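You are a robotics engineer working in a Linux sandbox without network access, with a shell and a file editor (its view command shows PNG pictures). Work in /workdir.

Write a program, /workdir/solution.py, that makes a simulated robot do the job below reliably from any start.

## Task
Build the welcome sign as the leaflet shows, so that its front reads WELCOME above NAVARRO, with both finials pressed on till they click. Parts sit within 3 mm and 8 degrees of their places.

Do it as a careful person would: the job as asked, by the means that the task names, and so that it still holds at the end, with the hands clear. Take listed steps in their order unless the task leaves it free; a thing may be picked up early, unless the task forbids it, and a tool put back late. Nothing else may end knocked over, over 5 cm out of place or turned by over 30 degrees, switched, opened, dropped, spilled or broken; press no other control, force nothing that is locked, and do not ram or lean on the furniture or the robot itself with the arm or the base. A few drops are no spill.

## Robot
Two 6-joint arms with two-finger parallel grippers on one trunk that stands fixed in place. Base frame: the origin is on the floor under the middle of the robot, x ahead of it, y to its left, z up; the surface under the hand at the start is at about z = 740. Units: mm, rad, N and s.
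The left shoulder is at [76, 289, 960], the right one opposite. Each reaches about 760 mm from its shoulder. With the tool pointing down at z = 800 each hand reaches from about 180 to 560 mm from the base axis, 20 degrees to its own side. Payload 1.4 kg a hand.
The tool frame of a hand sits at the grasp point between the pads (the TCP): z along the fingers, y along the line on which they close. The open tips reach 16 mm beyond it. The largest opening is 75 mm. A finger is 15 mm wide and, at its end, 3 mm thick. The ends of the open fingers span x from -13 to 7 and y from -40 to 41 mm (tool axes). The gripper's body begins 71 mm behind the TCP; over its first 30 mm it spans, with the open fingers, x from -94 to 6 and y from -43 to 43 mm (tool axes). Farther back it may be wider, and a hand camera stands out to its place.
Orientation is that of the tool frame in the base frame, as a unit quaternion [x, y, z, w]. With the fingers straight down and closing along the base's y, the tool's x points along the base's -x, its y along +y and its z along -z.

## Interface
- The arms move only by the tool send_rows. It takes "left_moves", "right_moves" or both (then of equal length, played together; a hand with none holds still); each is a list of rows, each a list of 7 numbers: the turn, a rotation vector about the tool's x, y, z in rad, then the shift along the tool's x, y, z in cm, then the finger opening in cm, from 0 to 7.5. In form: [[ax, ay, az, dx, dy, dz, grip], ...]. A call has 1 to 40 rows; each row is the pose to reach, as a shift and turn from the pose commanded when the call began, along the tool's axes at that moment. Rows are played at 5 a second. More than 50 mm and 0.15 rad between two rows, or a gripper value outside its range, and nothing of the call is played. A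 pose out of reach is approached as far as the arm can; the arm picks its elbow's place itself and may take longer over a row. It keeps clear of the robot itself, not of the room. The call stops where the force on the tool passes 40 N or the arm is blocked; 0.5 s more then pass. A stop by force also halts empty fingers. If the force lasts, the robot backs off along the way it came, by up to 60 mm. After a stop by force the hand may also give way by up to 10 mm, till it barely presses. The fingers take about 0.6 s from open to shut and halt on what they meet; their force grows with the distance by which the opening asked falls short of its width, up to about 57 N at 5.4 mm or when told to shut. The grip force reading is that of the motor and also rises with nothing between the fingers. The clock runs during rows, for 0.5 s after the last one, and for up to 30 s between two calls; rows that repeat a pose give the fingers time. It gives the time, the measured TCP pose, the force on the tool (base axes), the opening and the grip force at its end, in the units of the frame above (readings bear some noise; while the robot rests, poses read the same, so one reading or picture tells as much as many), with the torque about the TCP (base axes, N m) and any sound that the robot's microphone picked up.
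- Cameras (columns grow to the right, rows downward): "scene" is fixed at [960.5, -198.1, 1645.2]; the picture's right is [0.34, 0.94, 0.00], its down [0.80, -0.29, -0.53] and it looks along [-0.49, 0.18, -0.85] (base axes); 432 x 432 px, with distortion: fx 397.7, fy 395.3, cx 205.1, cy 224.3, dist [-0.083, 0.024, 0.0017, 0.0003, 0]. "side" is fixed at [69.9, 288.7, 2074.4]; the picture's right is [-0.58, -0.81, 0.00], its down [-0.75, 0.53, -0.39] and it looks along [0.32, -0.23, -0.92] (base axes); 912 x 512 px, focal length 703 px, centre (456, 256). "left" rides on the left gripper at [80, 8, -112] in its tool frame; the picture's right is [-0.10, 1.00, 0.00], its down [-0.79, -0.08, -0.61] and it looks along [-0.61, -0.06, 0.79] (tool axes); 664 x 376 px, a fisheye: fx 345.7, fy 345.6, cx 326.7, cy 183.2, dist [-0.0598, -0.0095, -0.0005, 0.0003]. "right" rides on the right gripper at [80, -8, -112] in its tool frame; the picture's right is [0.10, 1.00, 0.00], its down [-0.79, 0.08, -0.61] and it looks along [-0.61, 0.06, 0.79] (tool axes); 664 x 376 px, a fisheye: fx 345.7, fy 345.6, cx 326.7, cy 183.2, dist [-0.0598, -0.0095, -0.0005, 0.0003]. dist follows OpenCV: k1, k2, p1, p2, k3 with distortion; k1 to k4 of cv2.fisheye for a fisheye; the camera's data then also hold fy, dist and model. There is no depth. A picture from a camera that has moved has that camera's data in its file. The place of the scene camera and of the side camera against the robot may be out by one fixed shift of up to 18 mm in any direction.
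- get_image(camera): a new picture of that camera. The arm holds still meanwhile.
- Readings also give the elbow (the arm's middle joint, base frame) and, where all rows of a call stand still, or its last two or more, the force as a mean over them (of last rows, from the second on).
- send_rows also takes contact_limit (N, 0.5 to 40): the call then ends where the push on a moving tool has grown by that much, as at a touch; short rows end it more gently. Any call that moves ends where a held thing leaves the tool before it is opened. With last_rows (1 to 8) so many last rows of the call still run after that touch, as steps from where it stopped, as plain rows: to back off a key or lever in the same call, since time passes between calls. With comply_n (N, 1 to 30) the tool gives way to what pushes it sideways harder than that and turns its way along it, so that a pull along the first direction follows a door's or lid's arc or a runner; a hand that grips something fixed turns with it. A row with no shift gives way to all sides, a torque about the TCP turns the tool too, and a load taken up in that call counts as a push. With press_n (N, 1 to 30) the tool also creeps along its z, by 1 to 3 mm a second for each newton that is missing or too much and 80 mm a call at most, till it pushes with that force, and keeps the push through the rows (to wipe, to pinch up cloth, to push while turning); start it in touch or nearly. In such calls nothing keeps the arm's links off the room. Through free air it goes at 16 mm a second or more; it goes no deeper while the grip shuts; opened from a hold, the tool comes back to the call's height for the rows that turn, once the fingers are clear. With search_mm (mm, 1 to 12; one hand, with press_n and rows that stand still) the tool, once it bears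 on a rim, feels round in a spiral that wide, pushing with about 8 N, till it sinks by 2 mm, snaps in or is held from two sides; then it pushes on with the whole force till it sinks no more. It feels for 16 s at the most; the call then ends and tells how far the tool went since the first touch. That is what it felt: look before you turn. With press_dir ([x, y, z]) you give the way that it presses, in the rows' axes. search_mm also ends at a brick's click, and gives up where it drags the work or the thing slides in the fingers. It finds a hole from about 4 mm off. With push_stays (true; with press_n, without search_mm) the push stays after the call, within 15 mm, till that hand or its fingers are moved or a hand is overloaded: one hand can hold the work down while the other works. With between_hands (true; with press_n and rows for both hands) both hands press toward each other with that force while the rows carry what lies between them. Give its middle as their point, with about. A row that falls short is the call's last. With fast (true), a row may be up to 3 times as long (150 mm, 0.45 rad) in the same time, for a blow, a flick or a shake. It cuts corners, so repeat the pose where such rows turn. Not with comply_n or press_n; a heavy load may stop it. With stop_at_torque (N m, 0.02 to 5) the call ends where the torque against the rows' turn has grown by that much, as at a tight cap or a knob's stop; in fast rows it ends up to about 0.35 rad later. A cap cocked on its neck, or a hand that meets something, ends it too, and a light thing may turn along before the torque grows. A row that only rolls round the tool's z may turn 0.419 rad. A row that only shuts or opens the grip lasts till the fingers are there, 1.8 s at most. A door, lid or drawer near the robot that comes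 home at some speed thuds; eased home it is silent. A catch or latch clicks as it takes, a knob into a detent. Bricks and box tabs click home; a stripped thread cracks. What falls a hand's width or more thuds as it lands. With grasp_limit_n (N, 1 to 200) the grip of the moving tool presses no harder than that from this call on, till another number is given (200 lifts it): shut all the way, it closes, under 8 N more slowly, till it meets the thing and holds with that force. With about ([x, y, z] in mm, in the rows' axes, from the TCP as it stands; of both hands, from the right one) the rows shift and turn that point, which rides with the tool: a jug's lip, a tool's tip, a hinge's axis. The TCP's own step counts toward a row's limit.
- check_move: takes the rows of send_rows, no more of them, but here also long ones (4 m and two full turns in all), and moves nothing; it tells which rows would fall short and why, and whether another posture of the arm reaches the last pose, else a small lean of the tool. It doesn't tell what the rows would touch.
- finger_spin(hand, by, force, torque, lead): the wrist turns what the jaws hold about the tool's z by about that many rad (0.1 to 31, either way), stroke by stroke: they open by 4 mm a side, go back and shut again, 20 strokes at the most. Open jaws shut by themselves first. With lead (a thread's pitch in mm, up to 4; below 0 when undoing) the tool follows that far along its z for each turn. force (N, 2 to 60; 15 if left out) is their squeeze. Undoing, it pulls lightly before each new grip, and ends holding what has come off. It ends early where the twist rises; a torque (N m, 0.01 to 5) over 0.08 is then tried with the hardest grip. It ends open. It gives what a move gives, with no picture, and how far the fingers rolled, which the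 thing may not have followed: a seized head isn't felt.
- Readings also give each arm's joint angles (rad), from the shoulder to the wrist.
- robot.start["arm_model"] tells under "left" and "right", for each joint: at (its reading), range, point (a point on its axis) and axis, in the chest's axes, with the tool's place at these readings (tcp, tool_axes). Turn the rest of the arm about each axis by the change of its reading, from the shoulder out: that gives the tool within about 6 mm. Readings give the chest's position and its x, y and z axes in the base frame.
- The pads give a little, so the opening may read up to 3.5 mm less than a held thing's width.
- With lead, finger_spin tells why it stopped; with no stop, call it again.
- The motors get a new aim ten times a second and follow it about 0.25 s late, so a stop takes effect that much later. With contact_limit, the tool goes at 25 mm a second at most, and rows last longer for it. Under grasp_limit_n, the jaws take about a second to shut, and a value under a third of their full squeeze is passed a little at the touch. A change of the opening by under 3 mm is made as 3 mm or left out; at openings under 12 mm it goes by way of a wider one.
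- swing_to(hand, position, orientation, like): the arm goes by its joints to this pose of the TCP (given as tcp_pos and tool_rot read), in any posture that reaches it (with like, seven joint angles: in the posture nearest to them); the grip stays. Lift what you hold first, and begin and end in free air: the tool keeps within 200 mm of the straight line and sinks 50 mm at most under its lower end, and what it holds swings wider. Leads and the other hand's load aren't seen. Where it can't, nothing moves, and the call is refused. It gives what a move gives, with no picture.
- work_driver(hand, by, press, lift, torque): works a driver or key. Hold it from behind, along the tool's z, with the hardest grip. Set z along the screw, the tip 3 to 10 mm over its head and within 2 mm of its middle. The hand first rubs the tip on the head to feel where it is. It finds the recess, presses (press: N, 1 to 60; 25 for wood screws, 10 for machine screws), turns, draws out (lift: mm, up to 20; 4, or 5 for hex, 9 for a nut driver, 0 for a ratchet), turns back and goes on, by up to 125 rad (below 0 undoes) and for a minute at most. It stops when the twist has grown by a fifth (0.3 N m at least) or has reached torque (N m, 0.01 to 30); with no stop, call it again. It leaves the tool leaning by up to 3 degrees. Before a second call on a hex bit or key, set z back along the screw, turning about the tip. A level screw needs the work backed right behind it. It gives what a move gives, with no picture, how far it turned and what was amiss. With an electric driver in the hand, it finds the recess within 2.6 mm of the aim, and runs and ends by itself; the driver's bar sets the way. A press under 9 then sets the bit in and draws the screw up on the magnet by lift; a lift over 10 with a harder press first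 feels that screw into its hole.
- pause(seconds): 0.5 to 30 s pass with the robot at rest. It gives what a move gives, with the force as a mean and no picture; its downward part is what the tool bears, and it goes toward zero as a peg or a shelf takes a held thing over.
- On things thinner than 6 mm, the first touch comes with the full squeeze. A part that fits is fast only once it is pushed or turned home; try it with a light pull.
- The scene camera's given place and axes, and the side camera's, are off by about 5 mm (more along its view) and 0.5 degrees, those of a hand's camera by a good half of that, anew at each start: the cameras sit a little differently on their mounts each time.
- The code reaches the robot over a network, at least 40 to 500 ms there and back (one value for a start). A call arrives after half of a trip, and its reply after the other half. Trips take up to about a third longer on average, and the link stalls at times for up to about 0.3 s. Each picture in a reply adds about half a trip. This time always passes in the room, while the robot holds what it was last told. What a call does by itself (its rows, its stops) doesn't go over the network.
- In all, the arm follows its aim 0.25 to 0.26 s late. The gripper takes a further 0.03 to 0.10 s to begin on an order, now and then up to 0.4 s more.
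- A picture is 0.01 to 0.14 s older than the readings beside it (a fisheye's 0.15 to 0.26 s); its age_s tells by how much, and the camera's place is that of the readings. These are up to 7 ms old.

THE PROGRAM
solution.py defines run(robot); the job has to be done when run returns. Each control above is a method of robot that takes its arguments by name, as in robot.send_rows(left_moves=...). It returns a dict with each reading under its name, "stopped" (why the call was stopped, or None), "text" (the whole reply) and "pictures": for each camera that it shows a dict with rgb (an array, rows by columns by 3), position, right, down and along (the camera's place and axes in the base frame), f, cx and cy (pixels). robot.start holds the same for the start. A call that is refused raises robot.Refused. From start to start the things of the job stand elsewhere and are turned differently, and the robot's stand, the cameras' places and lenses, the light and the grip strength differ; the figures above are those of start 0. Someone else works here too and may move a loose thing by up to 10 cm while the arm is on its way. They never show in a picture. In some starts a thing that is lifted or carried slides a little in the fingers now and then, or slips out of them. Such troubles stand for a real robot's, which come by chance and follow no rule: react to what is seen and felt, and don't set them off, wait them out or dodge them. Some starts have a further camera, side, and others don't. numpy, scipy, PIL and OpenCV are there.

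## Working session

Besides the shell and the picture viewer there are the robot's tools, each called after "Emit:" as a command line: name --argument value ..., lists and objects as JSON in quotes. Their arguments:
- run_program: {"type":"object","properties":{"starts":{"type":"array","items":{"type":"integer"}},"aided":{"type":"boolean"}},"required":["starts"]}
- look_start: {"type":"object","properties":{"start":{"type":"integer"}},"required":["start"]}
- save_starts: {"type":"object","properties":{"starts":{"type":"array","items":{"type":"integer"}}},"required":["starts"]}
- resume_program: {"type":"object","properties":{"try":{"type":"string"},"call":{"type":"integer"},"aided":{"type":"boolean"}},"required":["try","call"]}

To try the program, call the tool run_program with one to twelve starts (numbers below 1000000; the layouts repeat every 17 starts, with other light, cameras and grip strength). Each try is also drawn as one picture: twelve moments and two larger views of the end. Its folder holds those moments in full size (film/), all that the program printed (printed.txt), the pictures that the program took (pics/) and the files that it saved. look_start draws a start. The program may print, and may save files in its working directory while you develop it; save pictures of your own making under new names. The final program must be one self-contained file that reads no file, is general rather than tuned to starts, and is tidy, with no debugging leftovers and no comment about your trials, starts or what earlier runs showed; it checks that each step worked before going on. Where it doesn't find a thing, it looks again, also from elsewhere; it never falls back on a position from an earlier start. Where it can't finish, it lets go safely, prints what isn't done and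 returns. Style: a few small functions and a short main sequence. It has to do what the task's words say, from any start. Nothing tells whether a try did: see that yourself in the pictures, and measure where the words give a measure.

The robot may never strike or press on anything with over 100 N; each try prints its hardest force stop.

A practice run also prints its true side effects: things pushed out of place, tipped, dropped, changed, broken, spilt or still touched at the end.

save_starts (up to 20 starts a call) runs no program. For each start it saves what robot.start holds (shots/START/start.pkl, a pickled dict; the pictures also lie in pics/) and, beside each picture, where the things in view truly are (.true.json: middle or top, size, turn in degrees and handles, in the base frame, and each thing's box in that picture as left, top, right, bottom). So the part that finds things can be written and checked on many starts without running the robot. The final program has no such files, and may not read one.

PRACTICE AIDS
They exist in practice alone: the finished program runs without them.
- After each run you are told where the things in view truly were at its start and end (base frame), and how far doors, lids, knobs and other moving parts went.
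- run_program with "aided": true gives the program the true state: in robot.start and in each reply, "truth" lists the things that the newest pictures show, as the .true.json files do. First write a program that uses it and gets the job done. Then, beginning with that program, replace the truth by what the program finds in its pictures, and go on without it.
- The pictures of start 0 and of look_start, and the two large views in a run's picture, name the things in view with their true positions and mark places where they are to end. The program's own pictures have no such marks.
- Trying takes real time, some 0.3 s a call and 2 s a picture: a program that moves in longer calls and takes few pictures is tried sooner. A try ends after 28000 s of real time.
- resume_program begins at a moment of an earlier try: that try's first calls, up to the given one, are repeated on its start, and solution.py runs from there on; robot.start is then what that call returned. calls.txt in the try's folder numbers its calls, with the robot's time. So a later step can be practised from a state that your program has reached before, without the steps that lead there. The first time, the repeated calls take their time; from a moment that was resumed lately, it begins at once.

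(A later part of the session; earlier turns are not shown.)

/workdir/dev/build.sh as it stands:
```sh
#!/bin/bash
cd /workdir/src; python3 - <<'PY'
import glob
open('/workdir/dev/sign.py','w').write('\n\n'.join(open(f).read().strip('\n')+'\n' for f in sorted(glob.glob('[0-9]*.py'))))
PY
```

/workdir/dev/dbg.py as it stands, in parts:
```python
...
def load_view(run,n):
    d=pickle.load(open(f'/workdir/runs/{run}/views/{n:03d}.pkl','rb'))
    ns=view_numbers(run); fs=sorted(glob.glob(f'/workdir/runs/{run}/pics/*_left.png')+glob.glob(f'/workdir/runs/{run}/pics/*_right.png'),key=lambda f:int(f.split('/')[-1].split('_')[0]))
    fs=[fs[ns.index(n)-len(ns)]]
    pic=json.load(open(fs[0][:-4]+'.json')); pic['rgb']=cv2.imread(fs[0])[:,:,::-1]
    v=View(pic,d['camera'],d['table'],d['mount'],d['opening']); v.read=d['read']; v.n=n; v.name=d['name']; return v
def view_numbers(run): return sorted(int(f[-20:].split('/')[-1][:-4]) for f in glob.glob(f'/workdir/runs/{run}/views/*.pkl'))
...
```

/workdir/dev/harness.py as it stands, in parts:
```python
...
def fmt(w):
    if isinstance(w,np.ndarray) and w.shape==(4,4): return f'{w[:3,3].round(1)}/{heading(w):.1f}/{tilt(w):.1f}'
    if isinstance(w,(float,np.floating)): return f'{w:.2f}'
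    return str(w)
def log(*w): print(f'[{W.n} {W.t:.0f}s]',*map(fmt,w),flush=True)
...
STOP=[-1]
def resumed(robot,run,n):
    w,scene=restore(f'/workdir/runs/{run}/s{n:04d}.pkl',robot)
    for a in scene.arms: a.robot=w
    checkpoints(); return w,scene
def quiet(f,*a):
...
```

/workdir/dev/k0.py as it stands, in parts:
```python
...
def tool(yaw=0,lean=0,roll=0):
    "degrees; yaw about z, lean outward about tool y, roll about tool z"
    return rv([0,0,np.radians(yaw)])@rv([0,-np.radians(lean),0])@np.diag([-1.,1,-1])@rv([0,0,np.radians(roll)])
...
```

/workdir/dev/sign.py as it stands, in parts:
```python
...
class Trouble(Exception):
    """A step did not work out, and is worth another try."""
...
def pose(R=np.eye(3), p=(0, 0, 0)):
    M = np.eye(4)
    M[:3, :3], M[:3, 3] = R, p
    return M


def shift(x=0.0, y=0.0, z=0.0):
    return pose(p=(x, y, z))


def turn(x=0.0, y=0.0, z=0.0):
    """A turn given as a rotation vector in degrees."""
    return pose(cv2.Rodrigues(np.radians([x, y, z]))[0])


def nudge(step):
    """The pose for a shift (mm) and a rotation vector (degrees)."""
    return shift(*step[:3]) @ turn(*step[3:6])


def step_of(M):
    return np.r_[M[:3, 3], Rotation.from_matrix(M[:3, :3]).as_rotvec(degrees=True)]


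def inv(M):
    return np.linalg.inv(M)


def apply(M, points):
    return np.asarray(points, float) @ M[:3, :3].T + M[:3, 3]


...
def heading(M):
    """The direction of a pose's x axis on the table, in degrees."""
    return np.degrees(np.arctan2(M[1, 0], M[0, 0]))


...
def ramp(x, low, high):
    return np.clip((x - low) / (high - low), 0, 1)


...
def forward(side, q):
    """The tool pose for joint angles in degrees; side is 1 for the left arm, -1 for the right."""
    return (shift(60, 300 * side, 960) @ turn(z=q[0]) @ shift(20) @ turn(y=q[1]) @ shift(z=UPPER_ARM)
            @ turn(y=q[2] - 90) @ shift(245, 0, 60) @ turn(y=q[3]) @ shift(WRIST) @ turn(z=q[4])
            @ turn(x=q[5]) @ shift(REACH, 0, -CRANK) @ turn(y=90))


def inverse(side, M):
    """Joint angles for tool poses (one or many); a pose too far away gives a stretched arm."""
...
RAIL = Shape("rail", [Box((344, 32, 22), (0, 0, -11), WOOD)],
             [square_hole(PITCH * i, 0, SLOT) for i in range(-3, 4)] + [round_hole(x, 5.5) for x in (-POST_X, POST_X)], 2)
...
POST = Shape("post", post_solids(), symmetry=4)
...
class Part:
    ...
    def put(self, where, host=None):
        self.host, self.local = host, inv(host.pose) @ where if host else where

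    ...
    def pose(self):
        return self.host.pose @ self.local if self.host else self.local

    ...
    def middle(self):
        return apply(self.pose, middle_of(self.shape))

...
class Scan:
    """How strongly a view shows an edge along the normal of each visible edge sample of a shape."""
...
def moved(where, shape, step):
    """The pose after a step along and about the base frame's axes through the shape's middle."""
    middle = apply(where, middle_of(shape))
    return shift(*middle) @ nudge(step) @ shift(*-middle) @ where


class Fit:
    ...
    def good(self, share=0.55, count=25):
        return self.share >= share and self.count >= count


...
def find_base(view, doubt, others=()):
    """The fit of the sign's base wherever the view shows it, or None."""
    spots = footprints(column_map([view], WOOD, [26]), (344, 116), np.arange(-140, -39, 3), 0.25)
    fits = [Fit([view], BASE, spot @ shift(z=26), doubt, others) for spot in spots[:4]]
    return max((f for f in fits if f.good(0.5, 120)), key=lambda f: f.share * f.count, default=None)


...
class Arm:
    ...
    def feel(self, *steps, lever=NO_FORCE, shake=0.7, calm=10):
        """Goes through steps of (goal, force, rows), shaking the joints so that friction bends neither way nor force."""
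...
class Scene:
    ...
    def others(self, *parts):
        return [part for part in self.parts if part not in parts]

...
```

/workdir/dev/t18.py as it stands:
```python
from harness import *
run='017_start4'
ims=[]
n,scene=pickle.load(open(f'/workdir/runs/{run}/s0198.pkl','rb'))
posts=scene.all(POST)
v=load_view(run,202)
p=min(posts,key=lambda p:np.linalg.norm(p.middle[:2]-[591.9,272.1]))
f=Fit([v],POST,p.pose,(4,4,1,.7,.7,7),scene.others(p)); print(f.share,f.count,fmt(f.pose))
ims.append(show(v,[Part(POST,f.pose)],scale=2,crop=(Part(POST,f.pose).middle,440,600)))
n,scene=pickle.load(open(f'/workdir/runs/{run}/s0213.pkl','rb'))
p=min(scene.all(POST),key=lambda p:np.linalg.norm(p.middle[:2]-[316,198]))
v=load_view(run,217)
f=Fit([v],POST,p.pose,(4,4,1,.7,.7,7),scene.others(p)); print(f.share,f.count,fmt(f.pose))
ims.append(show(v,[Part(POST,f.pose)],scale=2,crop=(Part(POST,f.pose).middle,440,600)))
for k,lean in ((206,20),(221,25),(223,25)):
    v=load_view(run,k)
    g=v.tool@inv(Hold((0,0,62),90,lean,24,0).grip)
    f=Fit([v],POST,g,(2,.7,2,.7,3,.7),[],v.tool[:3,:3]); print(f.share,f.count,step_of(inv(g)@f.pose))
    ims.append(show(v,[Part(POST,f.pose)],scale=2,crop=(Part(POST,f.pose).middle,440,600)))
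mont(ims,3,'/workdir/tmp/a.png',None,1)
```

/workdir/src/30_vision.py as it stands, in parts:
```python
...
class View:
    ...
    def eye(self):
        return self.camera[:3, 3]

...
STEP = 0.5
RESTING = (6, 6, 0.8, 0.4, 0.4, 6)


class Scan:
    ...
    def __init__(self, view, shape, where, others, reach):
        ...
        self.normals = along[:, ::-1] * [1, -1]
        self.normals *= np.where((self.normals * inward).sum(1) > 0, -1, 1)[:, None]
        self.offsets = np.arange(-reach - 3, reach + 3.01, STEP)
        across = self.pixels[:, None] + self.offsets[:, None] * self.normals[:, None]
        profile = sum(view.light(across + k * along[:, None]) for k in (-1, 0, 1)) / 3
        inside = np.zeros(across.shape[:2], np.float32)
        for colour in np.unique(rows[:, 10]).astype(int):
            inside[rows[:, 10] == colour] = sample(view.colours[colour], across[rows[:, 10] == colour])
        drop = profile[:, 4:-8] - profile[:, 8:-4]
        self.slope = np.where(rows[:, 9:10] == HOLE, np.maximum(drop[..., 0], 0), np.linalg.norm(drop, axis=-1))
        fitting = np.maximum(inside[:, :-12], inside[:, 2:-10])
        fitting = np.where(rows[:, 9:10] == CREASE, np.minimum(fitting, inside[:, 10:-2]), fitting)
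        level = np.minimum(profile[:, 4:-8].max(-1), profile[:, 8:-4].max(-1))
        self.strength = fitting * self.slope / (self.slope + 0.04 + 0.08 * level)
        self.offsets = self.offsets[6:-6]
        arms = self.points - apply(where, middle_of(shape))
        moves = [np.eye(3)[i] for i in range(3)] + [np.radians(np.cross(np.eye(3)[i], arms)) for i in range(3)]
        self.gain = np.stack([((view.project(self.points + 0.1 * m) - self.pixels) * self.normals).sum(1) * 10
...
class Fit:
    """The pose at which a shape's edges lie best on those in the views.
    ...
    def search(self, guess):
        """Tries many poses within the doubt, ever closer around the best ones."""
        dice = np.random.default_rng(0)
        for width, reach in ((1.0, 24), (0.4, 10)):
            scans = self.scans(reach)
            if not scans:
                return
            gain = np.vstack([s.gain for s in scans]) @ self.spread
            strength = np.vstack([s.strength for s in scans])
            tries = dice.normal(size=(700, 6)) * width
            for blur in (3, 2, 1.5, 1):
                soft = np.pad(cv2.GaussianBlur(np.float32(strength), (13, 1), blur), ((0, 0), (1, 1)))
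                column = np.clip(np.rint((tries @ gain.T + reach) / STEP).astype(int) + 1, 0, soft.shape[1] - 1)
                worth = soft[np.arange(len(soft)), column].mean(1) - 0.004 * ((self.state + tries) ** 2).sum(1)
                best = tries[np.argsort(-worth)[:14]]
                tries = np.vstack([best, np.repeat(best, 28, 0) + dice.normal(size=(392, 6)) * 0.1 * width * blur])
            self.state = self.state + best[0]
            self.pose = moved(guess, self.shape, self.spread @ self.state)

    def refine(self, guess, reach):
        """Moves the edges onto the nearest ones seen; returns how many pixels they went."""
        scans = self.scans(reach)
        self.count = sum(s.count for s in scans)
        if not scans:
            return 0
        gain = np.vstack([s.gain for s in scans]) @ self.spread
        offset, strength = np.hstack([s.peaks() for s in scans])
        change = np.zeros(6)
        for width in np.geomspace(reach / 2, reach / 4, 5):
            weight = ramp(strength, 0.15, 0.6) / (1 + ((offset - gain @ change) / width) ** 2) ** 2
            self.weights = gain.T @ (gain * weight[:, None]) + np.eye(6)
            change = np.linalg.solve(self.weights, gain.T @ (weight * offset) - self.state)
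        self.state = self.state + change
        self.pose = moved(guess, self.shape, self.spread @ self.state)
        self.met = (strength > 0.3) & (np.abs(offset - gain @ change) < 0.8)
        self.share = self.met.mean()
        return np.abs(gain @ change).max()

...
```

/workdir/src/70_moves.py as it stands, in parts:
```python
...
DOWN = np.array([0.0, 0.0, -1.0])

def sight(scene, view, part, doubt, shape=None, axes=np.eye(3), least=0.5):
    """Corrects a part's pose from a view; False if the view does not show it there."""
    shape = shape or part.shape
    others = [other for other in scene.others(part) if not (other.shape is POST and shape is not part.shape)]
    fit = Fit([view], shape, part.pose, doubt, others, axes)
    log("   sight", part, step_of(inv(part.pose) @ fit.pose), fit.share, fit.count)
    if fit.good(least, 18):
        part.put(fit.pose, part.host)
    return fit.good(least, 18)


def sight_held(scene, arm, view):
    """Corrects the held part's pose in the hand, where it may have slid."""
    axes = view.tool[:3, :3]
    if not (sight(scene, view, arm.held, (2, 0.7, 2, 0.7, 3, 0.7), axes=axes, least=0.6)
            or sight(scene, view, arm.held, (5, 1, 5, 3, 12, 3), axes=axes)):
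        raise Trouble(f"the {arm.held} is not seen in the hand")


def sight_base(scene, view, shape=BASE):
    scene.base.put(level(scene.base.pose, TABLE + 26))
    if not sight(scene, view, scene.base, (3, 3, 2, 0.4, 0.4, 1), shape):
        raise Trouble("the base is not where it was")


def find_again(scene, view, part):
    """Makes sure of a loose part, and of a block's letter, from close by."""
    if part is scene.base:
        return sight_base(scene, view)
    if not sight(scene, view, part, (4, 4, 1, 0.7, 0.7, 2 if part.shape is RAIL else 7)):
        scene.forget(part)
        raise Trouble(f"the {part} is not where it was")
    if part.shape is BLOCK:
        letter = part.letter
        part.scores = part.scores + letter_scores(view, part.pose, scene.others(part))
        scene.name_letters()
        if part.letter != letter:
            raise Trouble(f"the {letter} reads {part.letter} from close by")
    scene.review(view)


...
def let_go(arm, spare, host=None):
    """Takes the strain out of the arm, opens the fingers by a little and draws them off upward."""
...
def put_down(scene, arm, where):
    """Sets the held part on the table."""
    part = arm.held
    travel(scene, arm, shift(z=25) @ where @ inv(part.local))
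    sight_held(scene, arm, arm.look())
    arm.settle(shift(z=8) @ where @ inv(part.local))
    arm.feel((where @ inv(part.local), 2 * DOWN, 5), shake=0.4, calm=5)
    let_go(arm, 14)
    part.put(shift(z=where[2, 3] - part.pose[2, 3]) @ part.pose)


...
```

View /workdir/tmp/a.png

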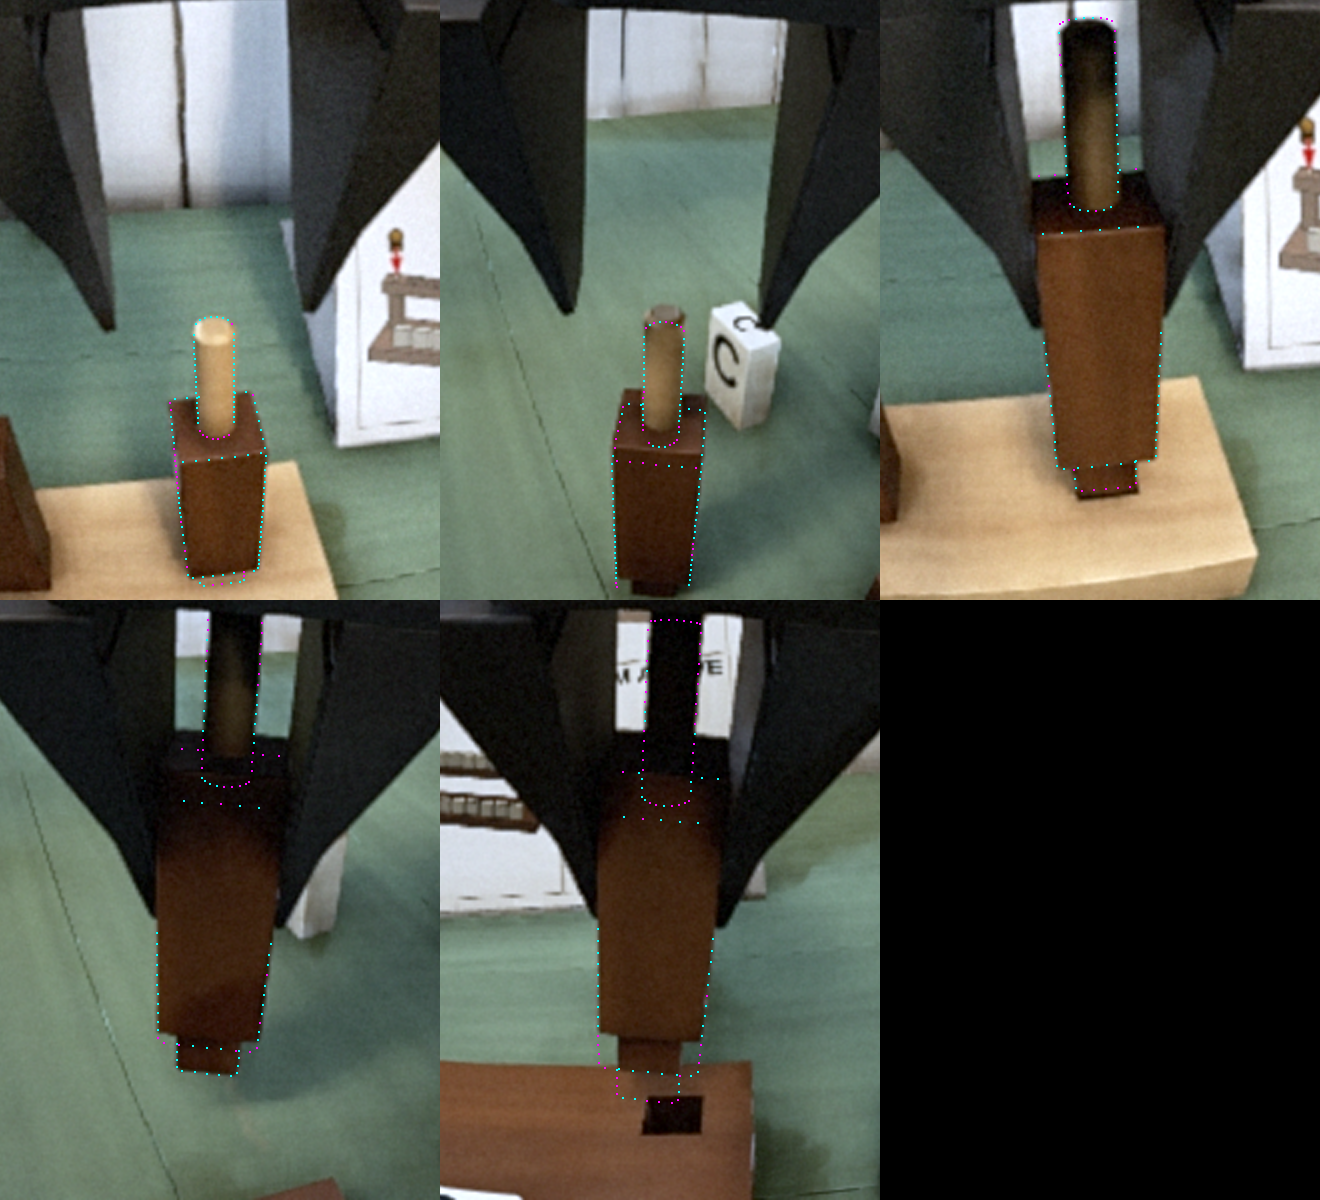

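```bash
cd /workdir; python3 - <<'E'
import re
p='src/30_vision.py'; s=open(p).read()
s=s.replace('''        drop = profile[:, 4:-8] - profile[:, 8:-4]
''','''        inside = np.maximum(inside, 0.8 * ramp(profile.max(-1), 0.2, 0.1))
        self.lit = profile.max((1, 2)) > 0.25
        drop = profile[:, 4:-8] - profile[:, 8:-4]
''')
s=s.replace('''            tries = dice.normal(size=(700, 6)) * width
''','''            telling = (gain @ inv(gain.T @ gain + 10 * np.eye(6)) * gain).sum(1)
            weight = (telling / telling.sum() + 1 / len(gain)) / 2
            tries = dice.normal(size=(700, 6)) * width
''')
s=s.replace("worth = soft[np.arange(len(soft)), column].mean(1) - 0.004","worth = soft[np.arange(len(soft)), column] @ weight - 0.004")
s=s.replace('''        self.count = sum(s.count for s in scans)
        if not scans:
            return 0
''','''        self.count = sum(s.lit.sum() for s in scans)
        if not self.count:
            return 0
''')
s=s.replace('''        self.met = (strength > 0.3) & (np.abs(offset - gain @ change) < 0.8)
        self.share = self.met.mean()
''','''        met = (strength > 0.3) & (np.abs(offset - gain @ change) < 0.8)
        self.share = met[np.hstack([s.lit for s in scans])].mean()
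''')
s=s.replace("self.weights = gain.T @ (gain * weight[:, None]) + np.eye(6)\n            change = np.linalg.solve(self.weights, gain.T","change = np.linalg.solve(gain.T @ (gain * weight[:, None]) + np.eye(6), gain.T")
open(p,'w').write(s)
E
grep -n "\.met\|\.weights" src/*.py; dev/build.sh; cd dev; sed -i 's/(4,4,1,.7,.7,7)/(4,4,2,.7,.7,7)/; s/(2,.7,2,.7,3,.7)/(3,.7,3,.7,3,.7)/' t18.py; python3 t18.py; cat t16.py
```

```text
0.8412698412698413 126 [596.3 271.8 749.7]/-87.5/0.9
0.7521367521367521 117 [316.9 203.1 740.6]/-116.8/0.4
0.8207547169811321 106 [ 0.16 -3.99 -1.89 -1.83  0.06  0.02]
0.8955223880597015 67 [-0.1  -1.87  7.91 -1.73  0.32  0.04]
0.8529411764705882 68 [-0.3   0.4   7.56  0.28  0.42  0.06]
from harness import *
import sys
ims=[]
for k in map(int,sys.argv[1:]):
    run=f'013_start{k}'
    n0,(arms,base)=pickle.load(open(f'/workdir/runs/{run}/cal.pkl','rb'))
    for a in arms: a.held=None; a.rest=aim((280, 420 * a.side, 955), 0, 5)
    views=[load_view(run,n) for n in view_numbers(run) if n>n0]
    scene=Scene(arms,base); scene.chart(views); locate_base(scene,views)
    find_parts(views, scene.parts, np.float32((scene.from_edge > 0) & (scene.from_leaflet > -10) & (MAP_X < 840))); scene.name_letters()
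    print(k,scene.incomplete(),len(scene.all(BLOCK)),*[f'{p} {fmt(p.pose)};' for p in scene.parts if p.shape in (POST,HOLDER) or tilt(p.pose)>20])
    pickle.dump(scene,open(f'/workdir/tmp/scene{k}.pkl','wb'))
```

View /workdir/tmp/a.png

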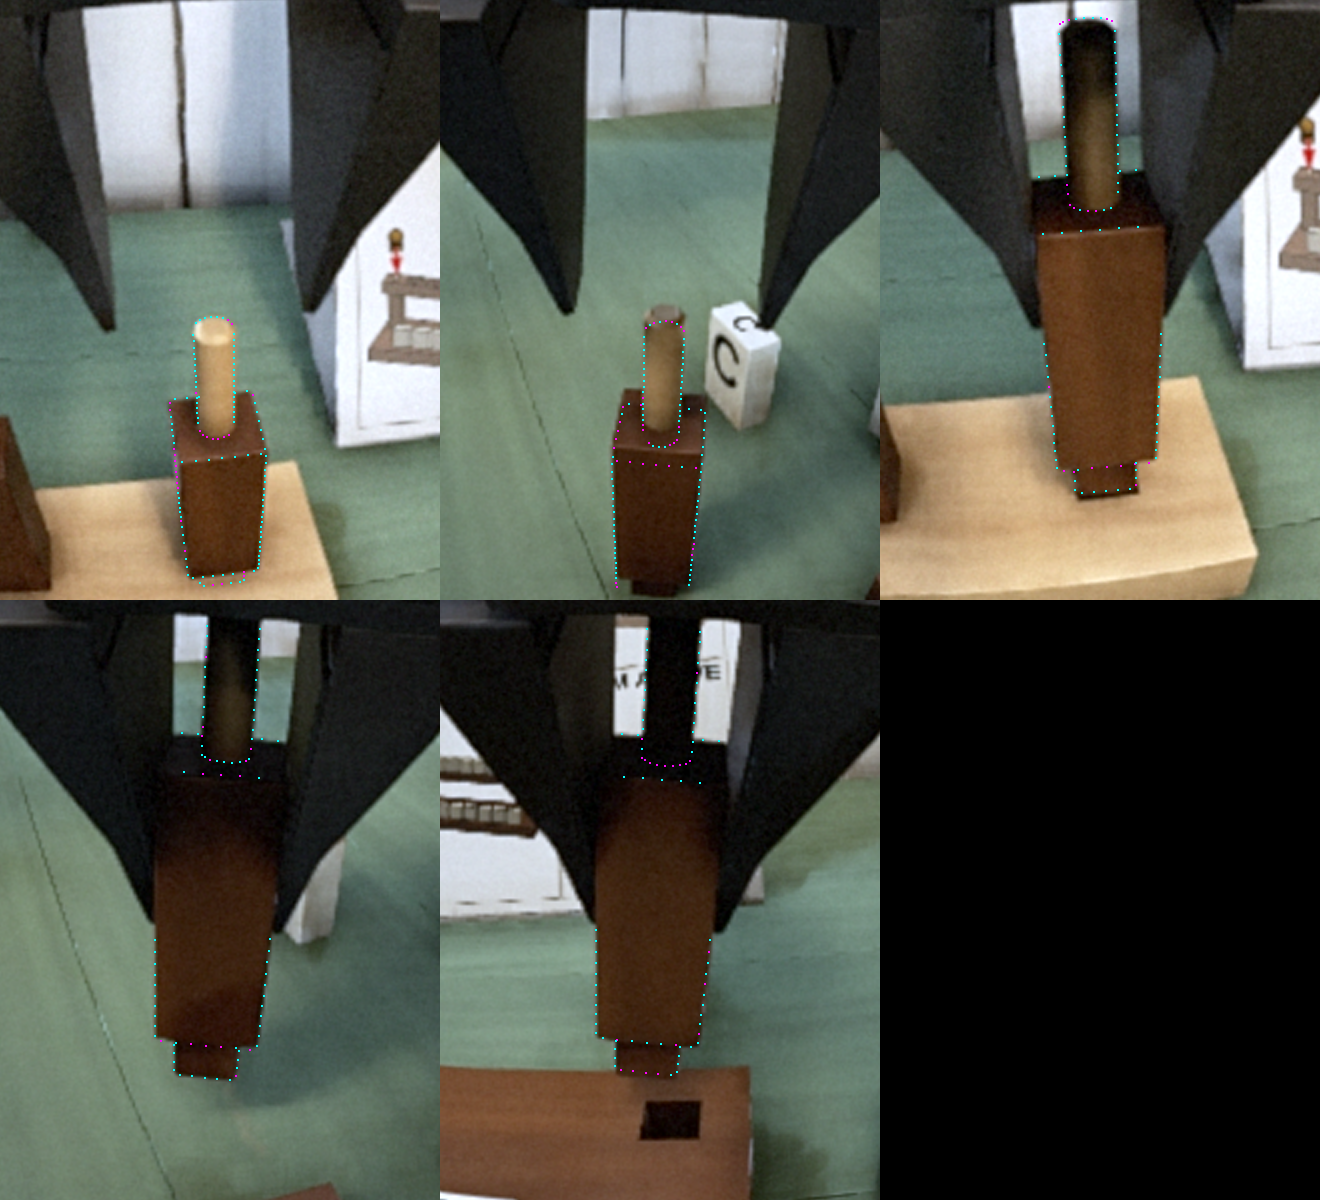

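```bash
cd /workdir/dev; cat > t19.py <<'E'
from harness import *
run='017_start4'
n,scene=pickle.load(open(f'/workdir/runs/{run}/s0213.pkl','rb'))
p=min(scene.all(POST),key=lambda p:np.linalg.norm(p.middle[:2]-[316,198]))
v=load_view(run,217)
arm=scene.arms[1]
print(arm.error, inverse(-1,v.read))
print(scene.arms[0].error)
for dz in (0,3,6,9):
  f=Fit([v],POST,shift(z=dz)@p.pose,(4,4,3,.7,.7,7),scene.others(p)); print(f.share,f.count,fmt(f.pose))
c=min(scene.all(BLOCK),key=lambda b:np.linalg.norm(b.middle[:2]-[380,270])); print(c,fmt(c.pose))
for dz in (0,3,6,9):
  f=Fit([v],BLOCK,shift(z=dz)@c.pose,(4,4,3,.7,.7,7),scene.others(c)); print(f.share,f.count,fmt(f.pose))
E
python3 t19.py; cat ../shots/4/pics/*left.true.json | python3 -c "
import json,sys
d=json.load(sys.stdin)
for t in (d if isinstance(d,list) else d.get('things',d)): print(str(t)[:150])"; sed -n 213,224p ../runs/017_start4/calls.txt | cut -c1-200
```

```text
[-0.62  0.15  0.75  0.64  0.91  1.07  0.11  0.37  9.13  0.83  2.43  0.08  0.03 -0.75 -0.08 -0.1   0.04] [63.83 51.96 51.07 49.97  0.1  -0.83]
[ 0.14 -0.05  0.62 -3.57  1.21 -1.62  0.35  0.5  -9.13 -0.83  4.81 -1.19  0.07 -0.1  -0.13 -0.38 -0.07]
0.7350427350427351 117 [316.9 203.1 740.8]/-116.8/0.4
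0.7606837606837606 117 [316.8 202.8 741.1]/-116.9/0.4
0.904 125 [317.3 204.5 746. ]/-116.2/1.1
0.904 125 [317.2 204.3 746.3]/-116.3/1.1
letter C [381.4 280.8 739.9]/-83.6/0.1
0.8690476190476191 84 [387.9 284.6 743.2]/-84.9/0.4
0.8095238095238095 84 [387.  283.  744.7]/-85.3/0.5
0.7976190476190477 84 [386.4 281.6 745.8]/-85.5/0.6
0.7738095238095238 84 [385.7 280.3 746.9]/-85.6/0.6
{'name': 'sign base', 'centre': [425.0, -18.0, 753.0], 'size': [344.0, 116.0, 26.0], 'yaw': -93.0, 'tilt': 0, 'foot_top_z': [740.0, 766.0], 'box': [-1
{'name': 'sign post', 'centre': [585.0, 338.0, 808.0], 'size': [24.0, 24.0, 118.0], 'yaw': -86.0, 'tilt': 0, 'foot_top_z': [749.0, 867.0], 'box': [269
{'name': 'sign post', 'centre': [590.0, 268.0, 808.0], 'size': [24.0, 24.0, 118.0], 'yaw': -86.0, 'tilt': 0, 'foot_top_z': [749.0, 867.0]}
{'name': 'letter rail', 'centre': [297.0, -21.0, 751.0], 'size': [344.0, 32.0, 22.0], 'yaw': -94.0, 'tilt': 0, 'foot_top_z': [740.0, 762.0], 'box': [-
{'name': 'letter block', 'centre': [304.0, -343.0, 763.0], 'size': [32.0, 16.0, 46.0], 'yaw': -89.0, 'tilt': 0, 'foot_top_z': [740.0, 786.0]}
{'name': 'letter block', 'centre': [485.0, 238.0, 763.0], 'size': [32.0, 16.0, 46.0], 'yaw': -127.0, 'tilt': 0, 'foot_top_z': [740.0, 786.0], 'box': [
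{'name': 'letter block', 'centre': [225.0, -257.0, 763.0], 'size': [32.0, 16.0, 46.0], 'yaw': -74.0, 'tilt': 0, 'foot_top_z': [740.0, 786.0]}
{'name': 'letter block', 'centre': [380.0, 276.0, 763.0], 'size': [32.0, 16.0, 46.0], 'yaw': -86.0, 'tilt': 0, 'foot_top_z': [740.0, 786.0], 'box': [1
{'name': 'letter block', 'centre': [557.0, -255.0, 763.0], 'size': [32.0, 16.0, 46.0], 'yaw': -88.0, 'tilt': 0, 'foot_top_z': [740.0, 786.0], 'box': [
{'name': 'letter block', 'centre': [440.0, 224.0, 763.0], 'size': [32.0, 16.0, 46.0], 'yaw': -78.0, 'tilt': 0, 'foot_top_z': [740.0, 786.0], 'box': [1
{'name': 'letter block', 'centre': [430.0, -245.0, 763.0], 'size': [32.0, 16.0, 46.0], 'yaw': -109.0, 'tilt': 0, 'foot_top_z': [740.0, 786.0], 'box': 
{'name': 'letter block', 'centre': [426.0, 348.0, 763.0], 'size': [32.0, 16.0, 46.0], 'yaw': -118.0, 'tilt': 0, 'foot_top_z': [740.0, 786.0], 'box': [
{'name': 'letter block', 'centre': [479.0, -278.0, 763.0], 'size': [32.0, 16.0, 46.0], 'yaw': -80.0, 'tilt': 0, 'foot_top_z': [740.0, 786.0], 'box': [
{'name': 'letter block', 'centre': [271.0, 289.0, 763.0], 'size': [32.0, 16.0, 46.0], 'yaw': -83.0, 'tilt': 0, 'foot_top_z': [740.0, 786.0], 'box': [1
{'name': 'letter block', 'centre': [554.0, 184.0, 763.0], 'size': [32.0, 16.0, 46.0], 'yaw': -67.0, 'tilt': 0, 'foot_top_z': [740.0, 786.0]}
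{'name': 'letter block', 'centre': [445.0, -329.0, 763.0], 'size': [32.0, 16.0, 46.0], 'yaw': -94.0, 'tilt': 0, 'foot_top_z': [740.0, 786.0], 'box': [
213 412.7 s send_rows
214 415.6 s send_rows
215 422.4 s send_rows
216 425.4 s send_rows
217 425.5 s get_image
218 429.2 s send_rows
219 430.8 s send_rows
220 432.4 s send_rows
221 432.4 s get_image
222 438.0 s send_rows
223 438.1 s get_image
224 439.8 s send_rows
```

```bash
cd /workdir/dev; cat > t20.py <<'E'
from harness import *
import sys
def sights_of(run,last=49):
    n0,scene=pickle.load(open(sorted(glob.glob(f'/workdir/runs/{run}/s0*.pkl'))[0],'rb')) if glob.glob(f'/workdir/runs/{run}/s0*.pkl') else (None,None)
    arms=scene.arms if scene else pickle.load(open(f'/workdir/runs/{run}/cal.pkl','rb'))[1][0]
    out={a.name:[] for a in arms}
    for n in view_numbers(run):
        if n>last: break
        v=load_view(run,n); f=find_base(v,UNCALIBRATED)
        if f and f.good(.7,200): out[v.name].append((v.read,inv(f.pose)@v.camera))
    return arms,out
D={}
for run in ['016_start4','016_start0','013_start1','013_start3','013_start5','013_start6']:
    arms,out=sights_of(run,53); print(run,[len(v) for v in out.values()])
    D[run]=([(a.side,a.mount,a.error) for a in arms],out)
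pickle.dump(D,open('/workdir/tmp/cal_data.pkl','wb'))
E
time python3 t20.py; head -12 ../runs/016_start4/log.txt | cut -c1-220
```

```text
016_start4 [11, 10]
016_start0 [12, 11]
013_start1 [13, 0]
013_start3 [13, 11]
013_start5 [13, 11]
013_start6 [13, 11]
[52 66s] calibration 10 10 [0.45 0.39 0.8  0.07 0.09 0.19] [1.84 1.36 5.4  0.3  0.86 0.37] [ 0.14 -0.05  0.62 -3.57  1.21 -1.62] [-0.62  0.15  0.75  0.64  0.91  1.07]
[82 103s] found rail [297.4 -16.7 761.3]/-94.2/0.6
[82 103s] found holder [591.5 306.  740.5]/-86.0/0.3
[82 103s] found letter [272.3 290.6 739.9]/-84.2/0.2
[82 103s] found letter [ 559.2 -359.3  739.9]/-50.7/0.0
[82 103s] found letter [381.4 280.8 739.9]/-83.6/0.1
[82 103s] found letter [427.6 350.7 739.9]/-118.6/0.2
[82 103s] found letter [ 221.8 -260.2  739.9]/-73.2/0.1
[82 103s] found letter [363.5 211.9 739.8]/-108.6/0.1
[82 103s] found letter [556.3 187.8 739.8]/-66.7/0.2
[82 103s] found letter [ 482.1 -276.1  739.8]/-78.4/0.0
[82 103s] found letter [ 302.6 -345.5  739.9]/-88.4/0.2
real	1m44.508s
user	2m8.304s
sys	0m14.143s
```

```bash
cd /workdir/dev; cat > t21.py <<'E'
from harness import *
D=pickle.load(open('/workdir/tmp/cal_data.pkl','rb'))
import os
def fwd(side,q,e):
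    "e: 0-5 offsets, 6,7 sag, 8-10 shift, 11-16 tool, 17,18 mount tilt, 19 sag3, 20,21 link lengths, 22 axis2 tilt, 23 axis 3 tilt, 24 side-sag"
    s=np.sin(np.radians([q[1],q[1:3].sum(),q[1:4].sum()]))
    q=q+e[:6]+[0,e[6]*s[0],e[19]*s[1],e[7]*s[2],0,0]
    return (shift(*e[8:11])@shift(60,300*side,960)@turn(x=e[17],y=e[18])@turn(z=q[0])@shift(20)@turn(x=e[22])@turn(y=q[1])@shift(z=UPPER_ARM+e[20])
            @turn(x=e[23],z=e[24])@turn(y=q[2]-90)@shift(245+e[21],0,60)@turn(y=q[3])@shift(WRIST)@turn(z=q[4])@turn(x=q[5])@shift(REACH,0,-CRANK)@turn(y=90)@nudge(e[11:17]))
def corr(side,read,e,q=None):
    q=inverse(side,read) if q is None else q
    return fwd(side,q,e)@inv(forward(side,q))@read
b0=np.r_[ERROR_DOUBT,np.full(8,1e-3)]
def mod(**k):
    d=b0.copy()
    for i,v in k.items(): d[int(i[1:])]=v
    return d
models={'now':b0,'tilt':mod(p17=.7,p18=.7),'sag3':mod(p19=.7,p6=.7,p7=.7),'len':mod(p20=3,p21=3),'axes':mod(p22=.5,p23=.5,p24=.5)}
SIG=np.array([.7,.7,1,.12,.12,.2])
for run,(arms,out) in D.items():
    if min(map(len,out.values()))<5: continue
    res=[]
    for name,d in models.items():
        doubt=np.r_[d,d]; N=len(d)
        data=[(k,a[0],read,inverse(a[0],read),cam@inv(a[1])) for k,(a,o) in enumerate(zip(arms,out.values())) for read,cam in o]
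        B=lambda x: shift(x[-3],x[-2],766)@turn(z=x[-1])
        def mis(x): return np.array([step_of(inv(B(x)@t)@corr(side,read,x[k*N:(k+1)*N],q)) for k,side,read,q,t in data])
        f=data[0][2]@inv(data[0][4]); x=np.r_[arms[0][2],np.zeros(8),arms[1][2],np.zeros(8),f[:2,3],heading(f)]
        r=least_squares(lambda x:np.r_[(mis(x)/SIG).ravel(),x[:-3]/doubt],x,loss='soft_l1',f_scale=1.5,x_scale=np.r_[doubt,3,3,1],max_nfev=5)
        J=r.jac*np.r_[doubt,3,3,1]; ev=r.cost+.5*np.linalg.slogdet(J.T@J)[1]
        res.append(f'{name} {r.cost:.0f}/{ev:.0f}')
        if name=='tilt': res.append(str(r.x[[17,18,N+17,N+18]]))
        if run=='016_start4':
            v=load_view('017_start4',217); T=corr(-1,v.read,r.x[N:2*N]); print('   ',name,apply(T@inv(v.tool),[317,204,746]),r.x[-3:])
    print(run,*res)
E
time python3 t21.py
```

```text
    now [301.7  204.45 746.84] [412.04 -11.98 -93.65]
    tilt [301.83 204.03 746.68] [412.01 -11.97 -93.66]
    sag3 [301.7  204.41 746.77] [412.03 -11.98 -93.65]
    len [301.69 203.95 746.89] [412.   -11.97 -93.67]
    axes [301.82 204.4  746.84] [412.02 -11.99 -93.65]
016_start4 now 396/443 tilt 403/452 [-0.15 -0.22 -0.01 -0.12] sag3 394/442 len 391/440 axes 405/453
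016_start0 now 122/180 tilt 121/184 [ 0.04 -0.01  0.03 -0.02] sag3 120/180 len 118/179 axes 112/176
013_start3 now 578/627 tilt 626/678 [0.17 0.06 0.08 0.07] sag3 583/634 len 628/678 axes 603/656
013_start5 now 790/831 tilt 830/875 [-0.01 -0.15 -0.15 -0.04] sag3 796/838 len 838/880 axes 839/882
013_start6 now 585/634 tilt 567/619 [ 0.28 -0.06  0.09 -0.02] sag3 585/636 len 582/633 axes 581/633
real	0m21.692s
user	0m24.349s
sys	0m0.067s
```

```bash
cd /workdir; python3 - <<'E'
p='src/30_vision.py'; s=open(p).read()
s=s.replace('''                tries = np.vstack([best, np.repeat(best, 28, 0) + dice.normal(size=(392, 6)) * 0.1 * width * blur])
''','''                near = np.repeat(best, 22, 0) + dice.normal(size=(308, 6)) * 0.1 * width * blur
                tries = np.vstack([best, near, best[0] + SWEEPS * width])
''')
s=s.replace('''RESTING = (6, 6, 0.8, 0.4, 0.4, 6)
''','''SWEEPS = np.kron(np.eye(6), np.linspace(-3.5, 3.5, 30)[:, None])
''')
open(p,'w').write(s)

p='src/70_moves.py'; s=open(p).read()
a=s.index('def sight(scene'); b=s.index('def sight_base')
s=s[:a]+'''def sight(scene, view, part, doubt, shape=None, axes=np.eye(3), least=0.5):
    """Corrects a part's pose from a view; False if the view does not show it there."""
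    shape = shape or part.shape
    others = [other for other in scene.others(part) if not (other.shape is POST and shape is not part.shape)]
    near, far = (Fit([view], shape, part.pose, np.multiply(doubt, times), others, axes) for times in (1, 2.5))
    fit = far if far.share > near.share + 0.07 else near
    log("   sight", part, step_of(inv(part.pose) @ fit.pose), near.share, far.share, fit.count)
    if fit.good(least, 18):
        part.put(fit.pose, part.host)
    return fit.good(least, 18)


def sight_held(scene, arm, view):
    """Corrects the held part's pose in the hand, where it may have slid."""
    if not sight(scene, view, arm.held, (2, 0.5, 2, 0.6, 2.5, 0.6), axes=view.tool[:3, :3]):
        raise Trouble(f"the {arm.held} is not seen in the hand")


'''+s[b:]
s=s.replace("(4, 4, 1, 0.7, 0.7, 2 if part.shape is RAIL else 7)","(4, 4, 2, 0.5, 0.5, 2 if part.shape is RAIL else 7)")
s=s.replace('''    arm.feel((where @ inv(part.local), 2 * DOWN, 5), shake=0.4, calm=5)
    let_go(arm, 14)
''','''    goal = where @ inv(part.local)
    for _ in range(3):
        arm.feel((goal, 2.5 * DOWN, 5), shake=0.5, calm=5)
        sunk = goal[2, 3] - arm.pose[2, 3]
        log("   sunk", sunk)
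        if sunk < 2:
            break
        goal = shift(z=-sunk) @ goal
    let_go(arm, 14)
''')
open(p,'w').write(s)
E
grep -n RESTING src/*.py; dev/build.sh; cd dev; python3 t19.py | tail -9; cat > ../solution.py <<'E'
import sys; sys.path.insert(0,'/workdir/dev')
from harness import *
def run(robot):
    w,scene=resumed(robot,'017_start4',213); STOP[0]=9
    quiet(sign.persist,scene,sign.advance)
E
```

```text
0.888 125 [317.4 204.9 745.4]/-116.0/0.9
0.7521367521367521 117 [316.8 202.8 741.1]/-116.8/0.5
0.904 125 [317.3 204.5 746. ]/-116.2/1.1
0.896 125 [317.3 204.4 746.3]/-116.3/1.1
letter C [381.4 280.8 739.9]/-83.6/0.1
0.8571428571428571 84 [387.9 284.6 743.2]/-84.9/0.4
0.8095238095238095 84 [387.  283.  744.7]/-85.3/0.5
0.7976190476190477 84 [386.4 281.6 745.8]/-85.5/0.6
0.7738095238095238 84 [385.8 280.3 746.8]/-85.6/0.6
```

```bash
cd /workdir/dev; cat > t22.py <<'E'
from harness import *
run='017_start4'
n,scene=pickle.load(open(f'/workdir/runs/{run}/s0213.pkl','rb'))
p=min(scene.all(POST),key=lambda p:np.linalg.norm(p.middle[:2]-[316,198]))
v=load_view(run,217)
good=Fit([v],POST,shift(z=6)@p.pose,(4,4,3,.7,.7,7),scene.others(p)).pose
bad=Fit([v],POST,shift(z=3)@p.pose,(4,4,3,.7,.7,7),scene.others(p)).pose
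for M in (good,bad):
    s=Scan(v,POST,M,[],6); g=s.gain*[4,4,3,.7,.7,7]; t=(g@inv(g.T@g+10*np.eye(6))*g).sum(1); w=(t/t.sum()+1/len(t))/2
    hor=np.abs(s.normals[:,1])>.7
    print(len(t),hor.sum(),w[hor].sum(),[ (cv2.GaussianBlur(np.float32(s.strength),(13,1),b)[:,12]@w).round(3) for b in (3,2,1)], s.strength[hor,12].mean(), s.strength[~hor,12].mean())
ok=0
rng=np.random.default_rng(1)
for i in range(30):
    g=moved(good,POST,rng.normal(size=6)*[3,3,3,.3,.3,3])
    f=Fit([v],POST,g,(4,4,2,.5,.5,7),[]); f2=Fit([v],POST,g,np.array((4,4,2,.5,.5,7))*2.5,[])
    print(f'{f.share:.2f}/{f2.share:.2f}',end=' ')
E
python3 t22.py
```

```text
130 31 0.3134409777028974 [np.float64(0.635), np.float64(0.697), np.float64(0.757)] 0.63586766 0.8527574
117 24 0.26892713805859314 [np.float64(0.59), np.float64(0.638), np.float64(0.683)] 0.4654286 0.7866176
0.91/0.90 0.90/0.90 0.90/0.90 0.90/0.90 0.90/0.90 0.90/0.90 0.90/0.90 0.90/0.90 0.90/0.90 0.88/0.90 0.87/0.90 0.87/0.90 0.90/0.90 0.90/0.90 0.89/0.90 0.89/0.86 0.90/0.90 0.90/0.90 0.90/0.73 0.90/0.90 0.73/0.90 0.90/0.90 0.91/0.90 0.90/0.90 0.90/0.90 0.90/0.90 0.80/0.90 0.90/0.90 0.90/0.90 0.89/0.90 
```

Emit:
resume_program --try "017_start4" --call 213

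```text
start 4: the program ran to its end; ended at 693 s after 259 calls; force stops 0; side effects: none; picture: runs/018_start4/film.png
truly, at the start (base frame, mm): sign base middle [425.0, -18.0, 753.0], turned -93.0 degrees; sign post middle [585.0, 338.0, 808.0], turned -86.0 degrees; sign post middle [590.0, 268.0, 808.0], turned -86.0 degrees; letter rail middle [297.0, -21.0, 751.0], turned -94.0 degrees; letter block middle [304.0, -343.0, 763.0], turned -89.0 degrees; letter block middle [485.0, 238.0, 763.0], turned -127.0 degrees; letter block middle [225.0, -257.0, 763.0], turned -74.0 degrees; letter block middle [380.0, 276.0, 763.0], turned -86.0 degrees; letter block middle [557.0, -255.0, 763.0], turned -88.0 degrees; letter block middle [440.0, 224.0, 763.0], turned -78.0 degrees; letter block middle [430.0, -245.0, 763.0], turned -109.0 degrees; letter block middle [426.0, 348.0, 763.0], turned -118.0 degrees; letter block middle [479.0, -278.0, 763.0], turned -80.0 degrees; letter block middle [271.0, 289.0, 763.0], turned -83.0 degrees; letter block middle [554.0, 184.0, 763.0], turned -67.0 degrees; letter block middle [445.0, -329.0, 763.0], turned -94.0 degrees
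truly, at the end (base frame, mm): sign base middle [422.0, -19.0, 753.0], turned -92.0 degrees; sign post middle [462.0, 130.0, 808.0], turned -92.0 degrees; sign post middle [451.0, -170.0, 808.0], turned 178.0 degrees; letter rail middle [297.0, -21.0, 751.0], turned -94.0 degrees; letter block middle [304.0, -343.0, 763.0], turned -89.0 degrees; letter block middle [485.0, 238.0, 763.0], turned -127.0 degrees; letter block middle [225.0, -257.0, 763.0], turned -74.0 degrees; letter block middle [380.0, 276.0, 763.0], turned -86.0 degrees; letter block middle [383.0, -131.0, 777.0], turned -92.0 degrees; letter block middle [440.0, 224.0, 763.0], turned -78.0 degrees; letter block middle [430.0, -245.0, 763.0], turned -109.0 degrees; letter block middle [393.0, 97.0, 777.0], turned -92.0 degrees; letter block middle [388.0, -17.0, 777.0], turned -94.0 degrees; letter block middle [390.0, 21.0, 777.0], turned -93.0 degrees; letter block middle [392.0, 59.0, 777.0], turned -94.0 degrees; letter block middle [386.0, -93.0, 777.0], turned -93.0 degrees
[407 636s] TROUBLE the fingers closed to 0 mm on the rail
[416 643s] TROUBLE the fingers closed to 0 mm on the rail
[425 651s] TROUBLE the fingers closed to 0 mm on the rail
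[434 658s] TROUBLE the fingers closed to 0 mm on the rail
[443 667s] TROUBLE the fingers closed to 0 mm on the rail
[452 675s] TROUBLE the fingers closed to 0 mm on the rail
[461 683s] TROUBLE the fingers closed to 0 mm on the rail
[470 691s] TROUBLE the fingers closed to 0 mm on the rail
[472] send_rows stopped=None {'left hand out of reach, approached as far as the arm can': "row 1 (row 1: the arm would meet the robot's body; short by
STUCK too many steps went wrong
```

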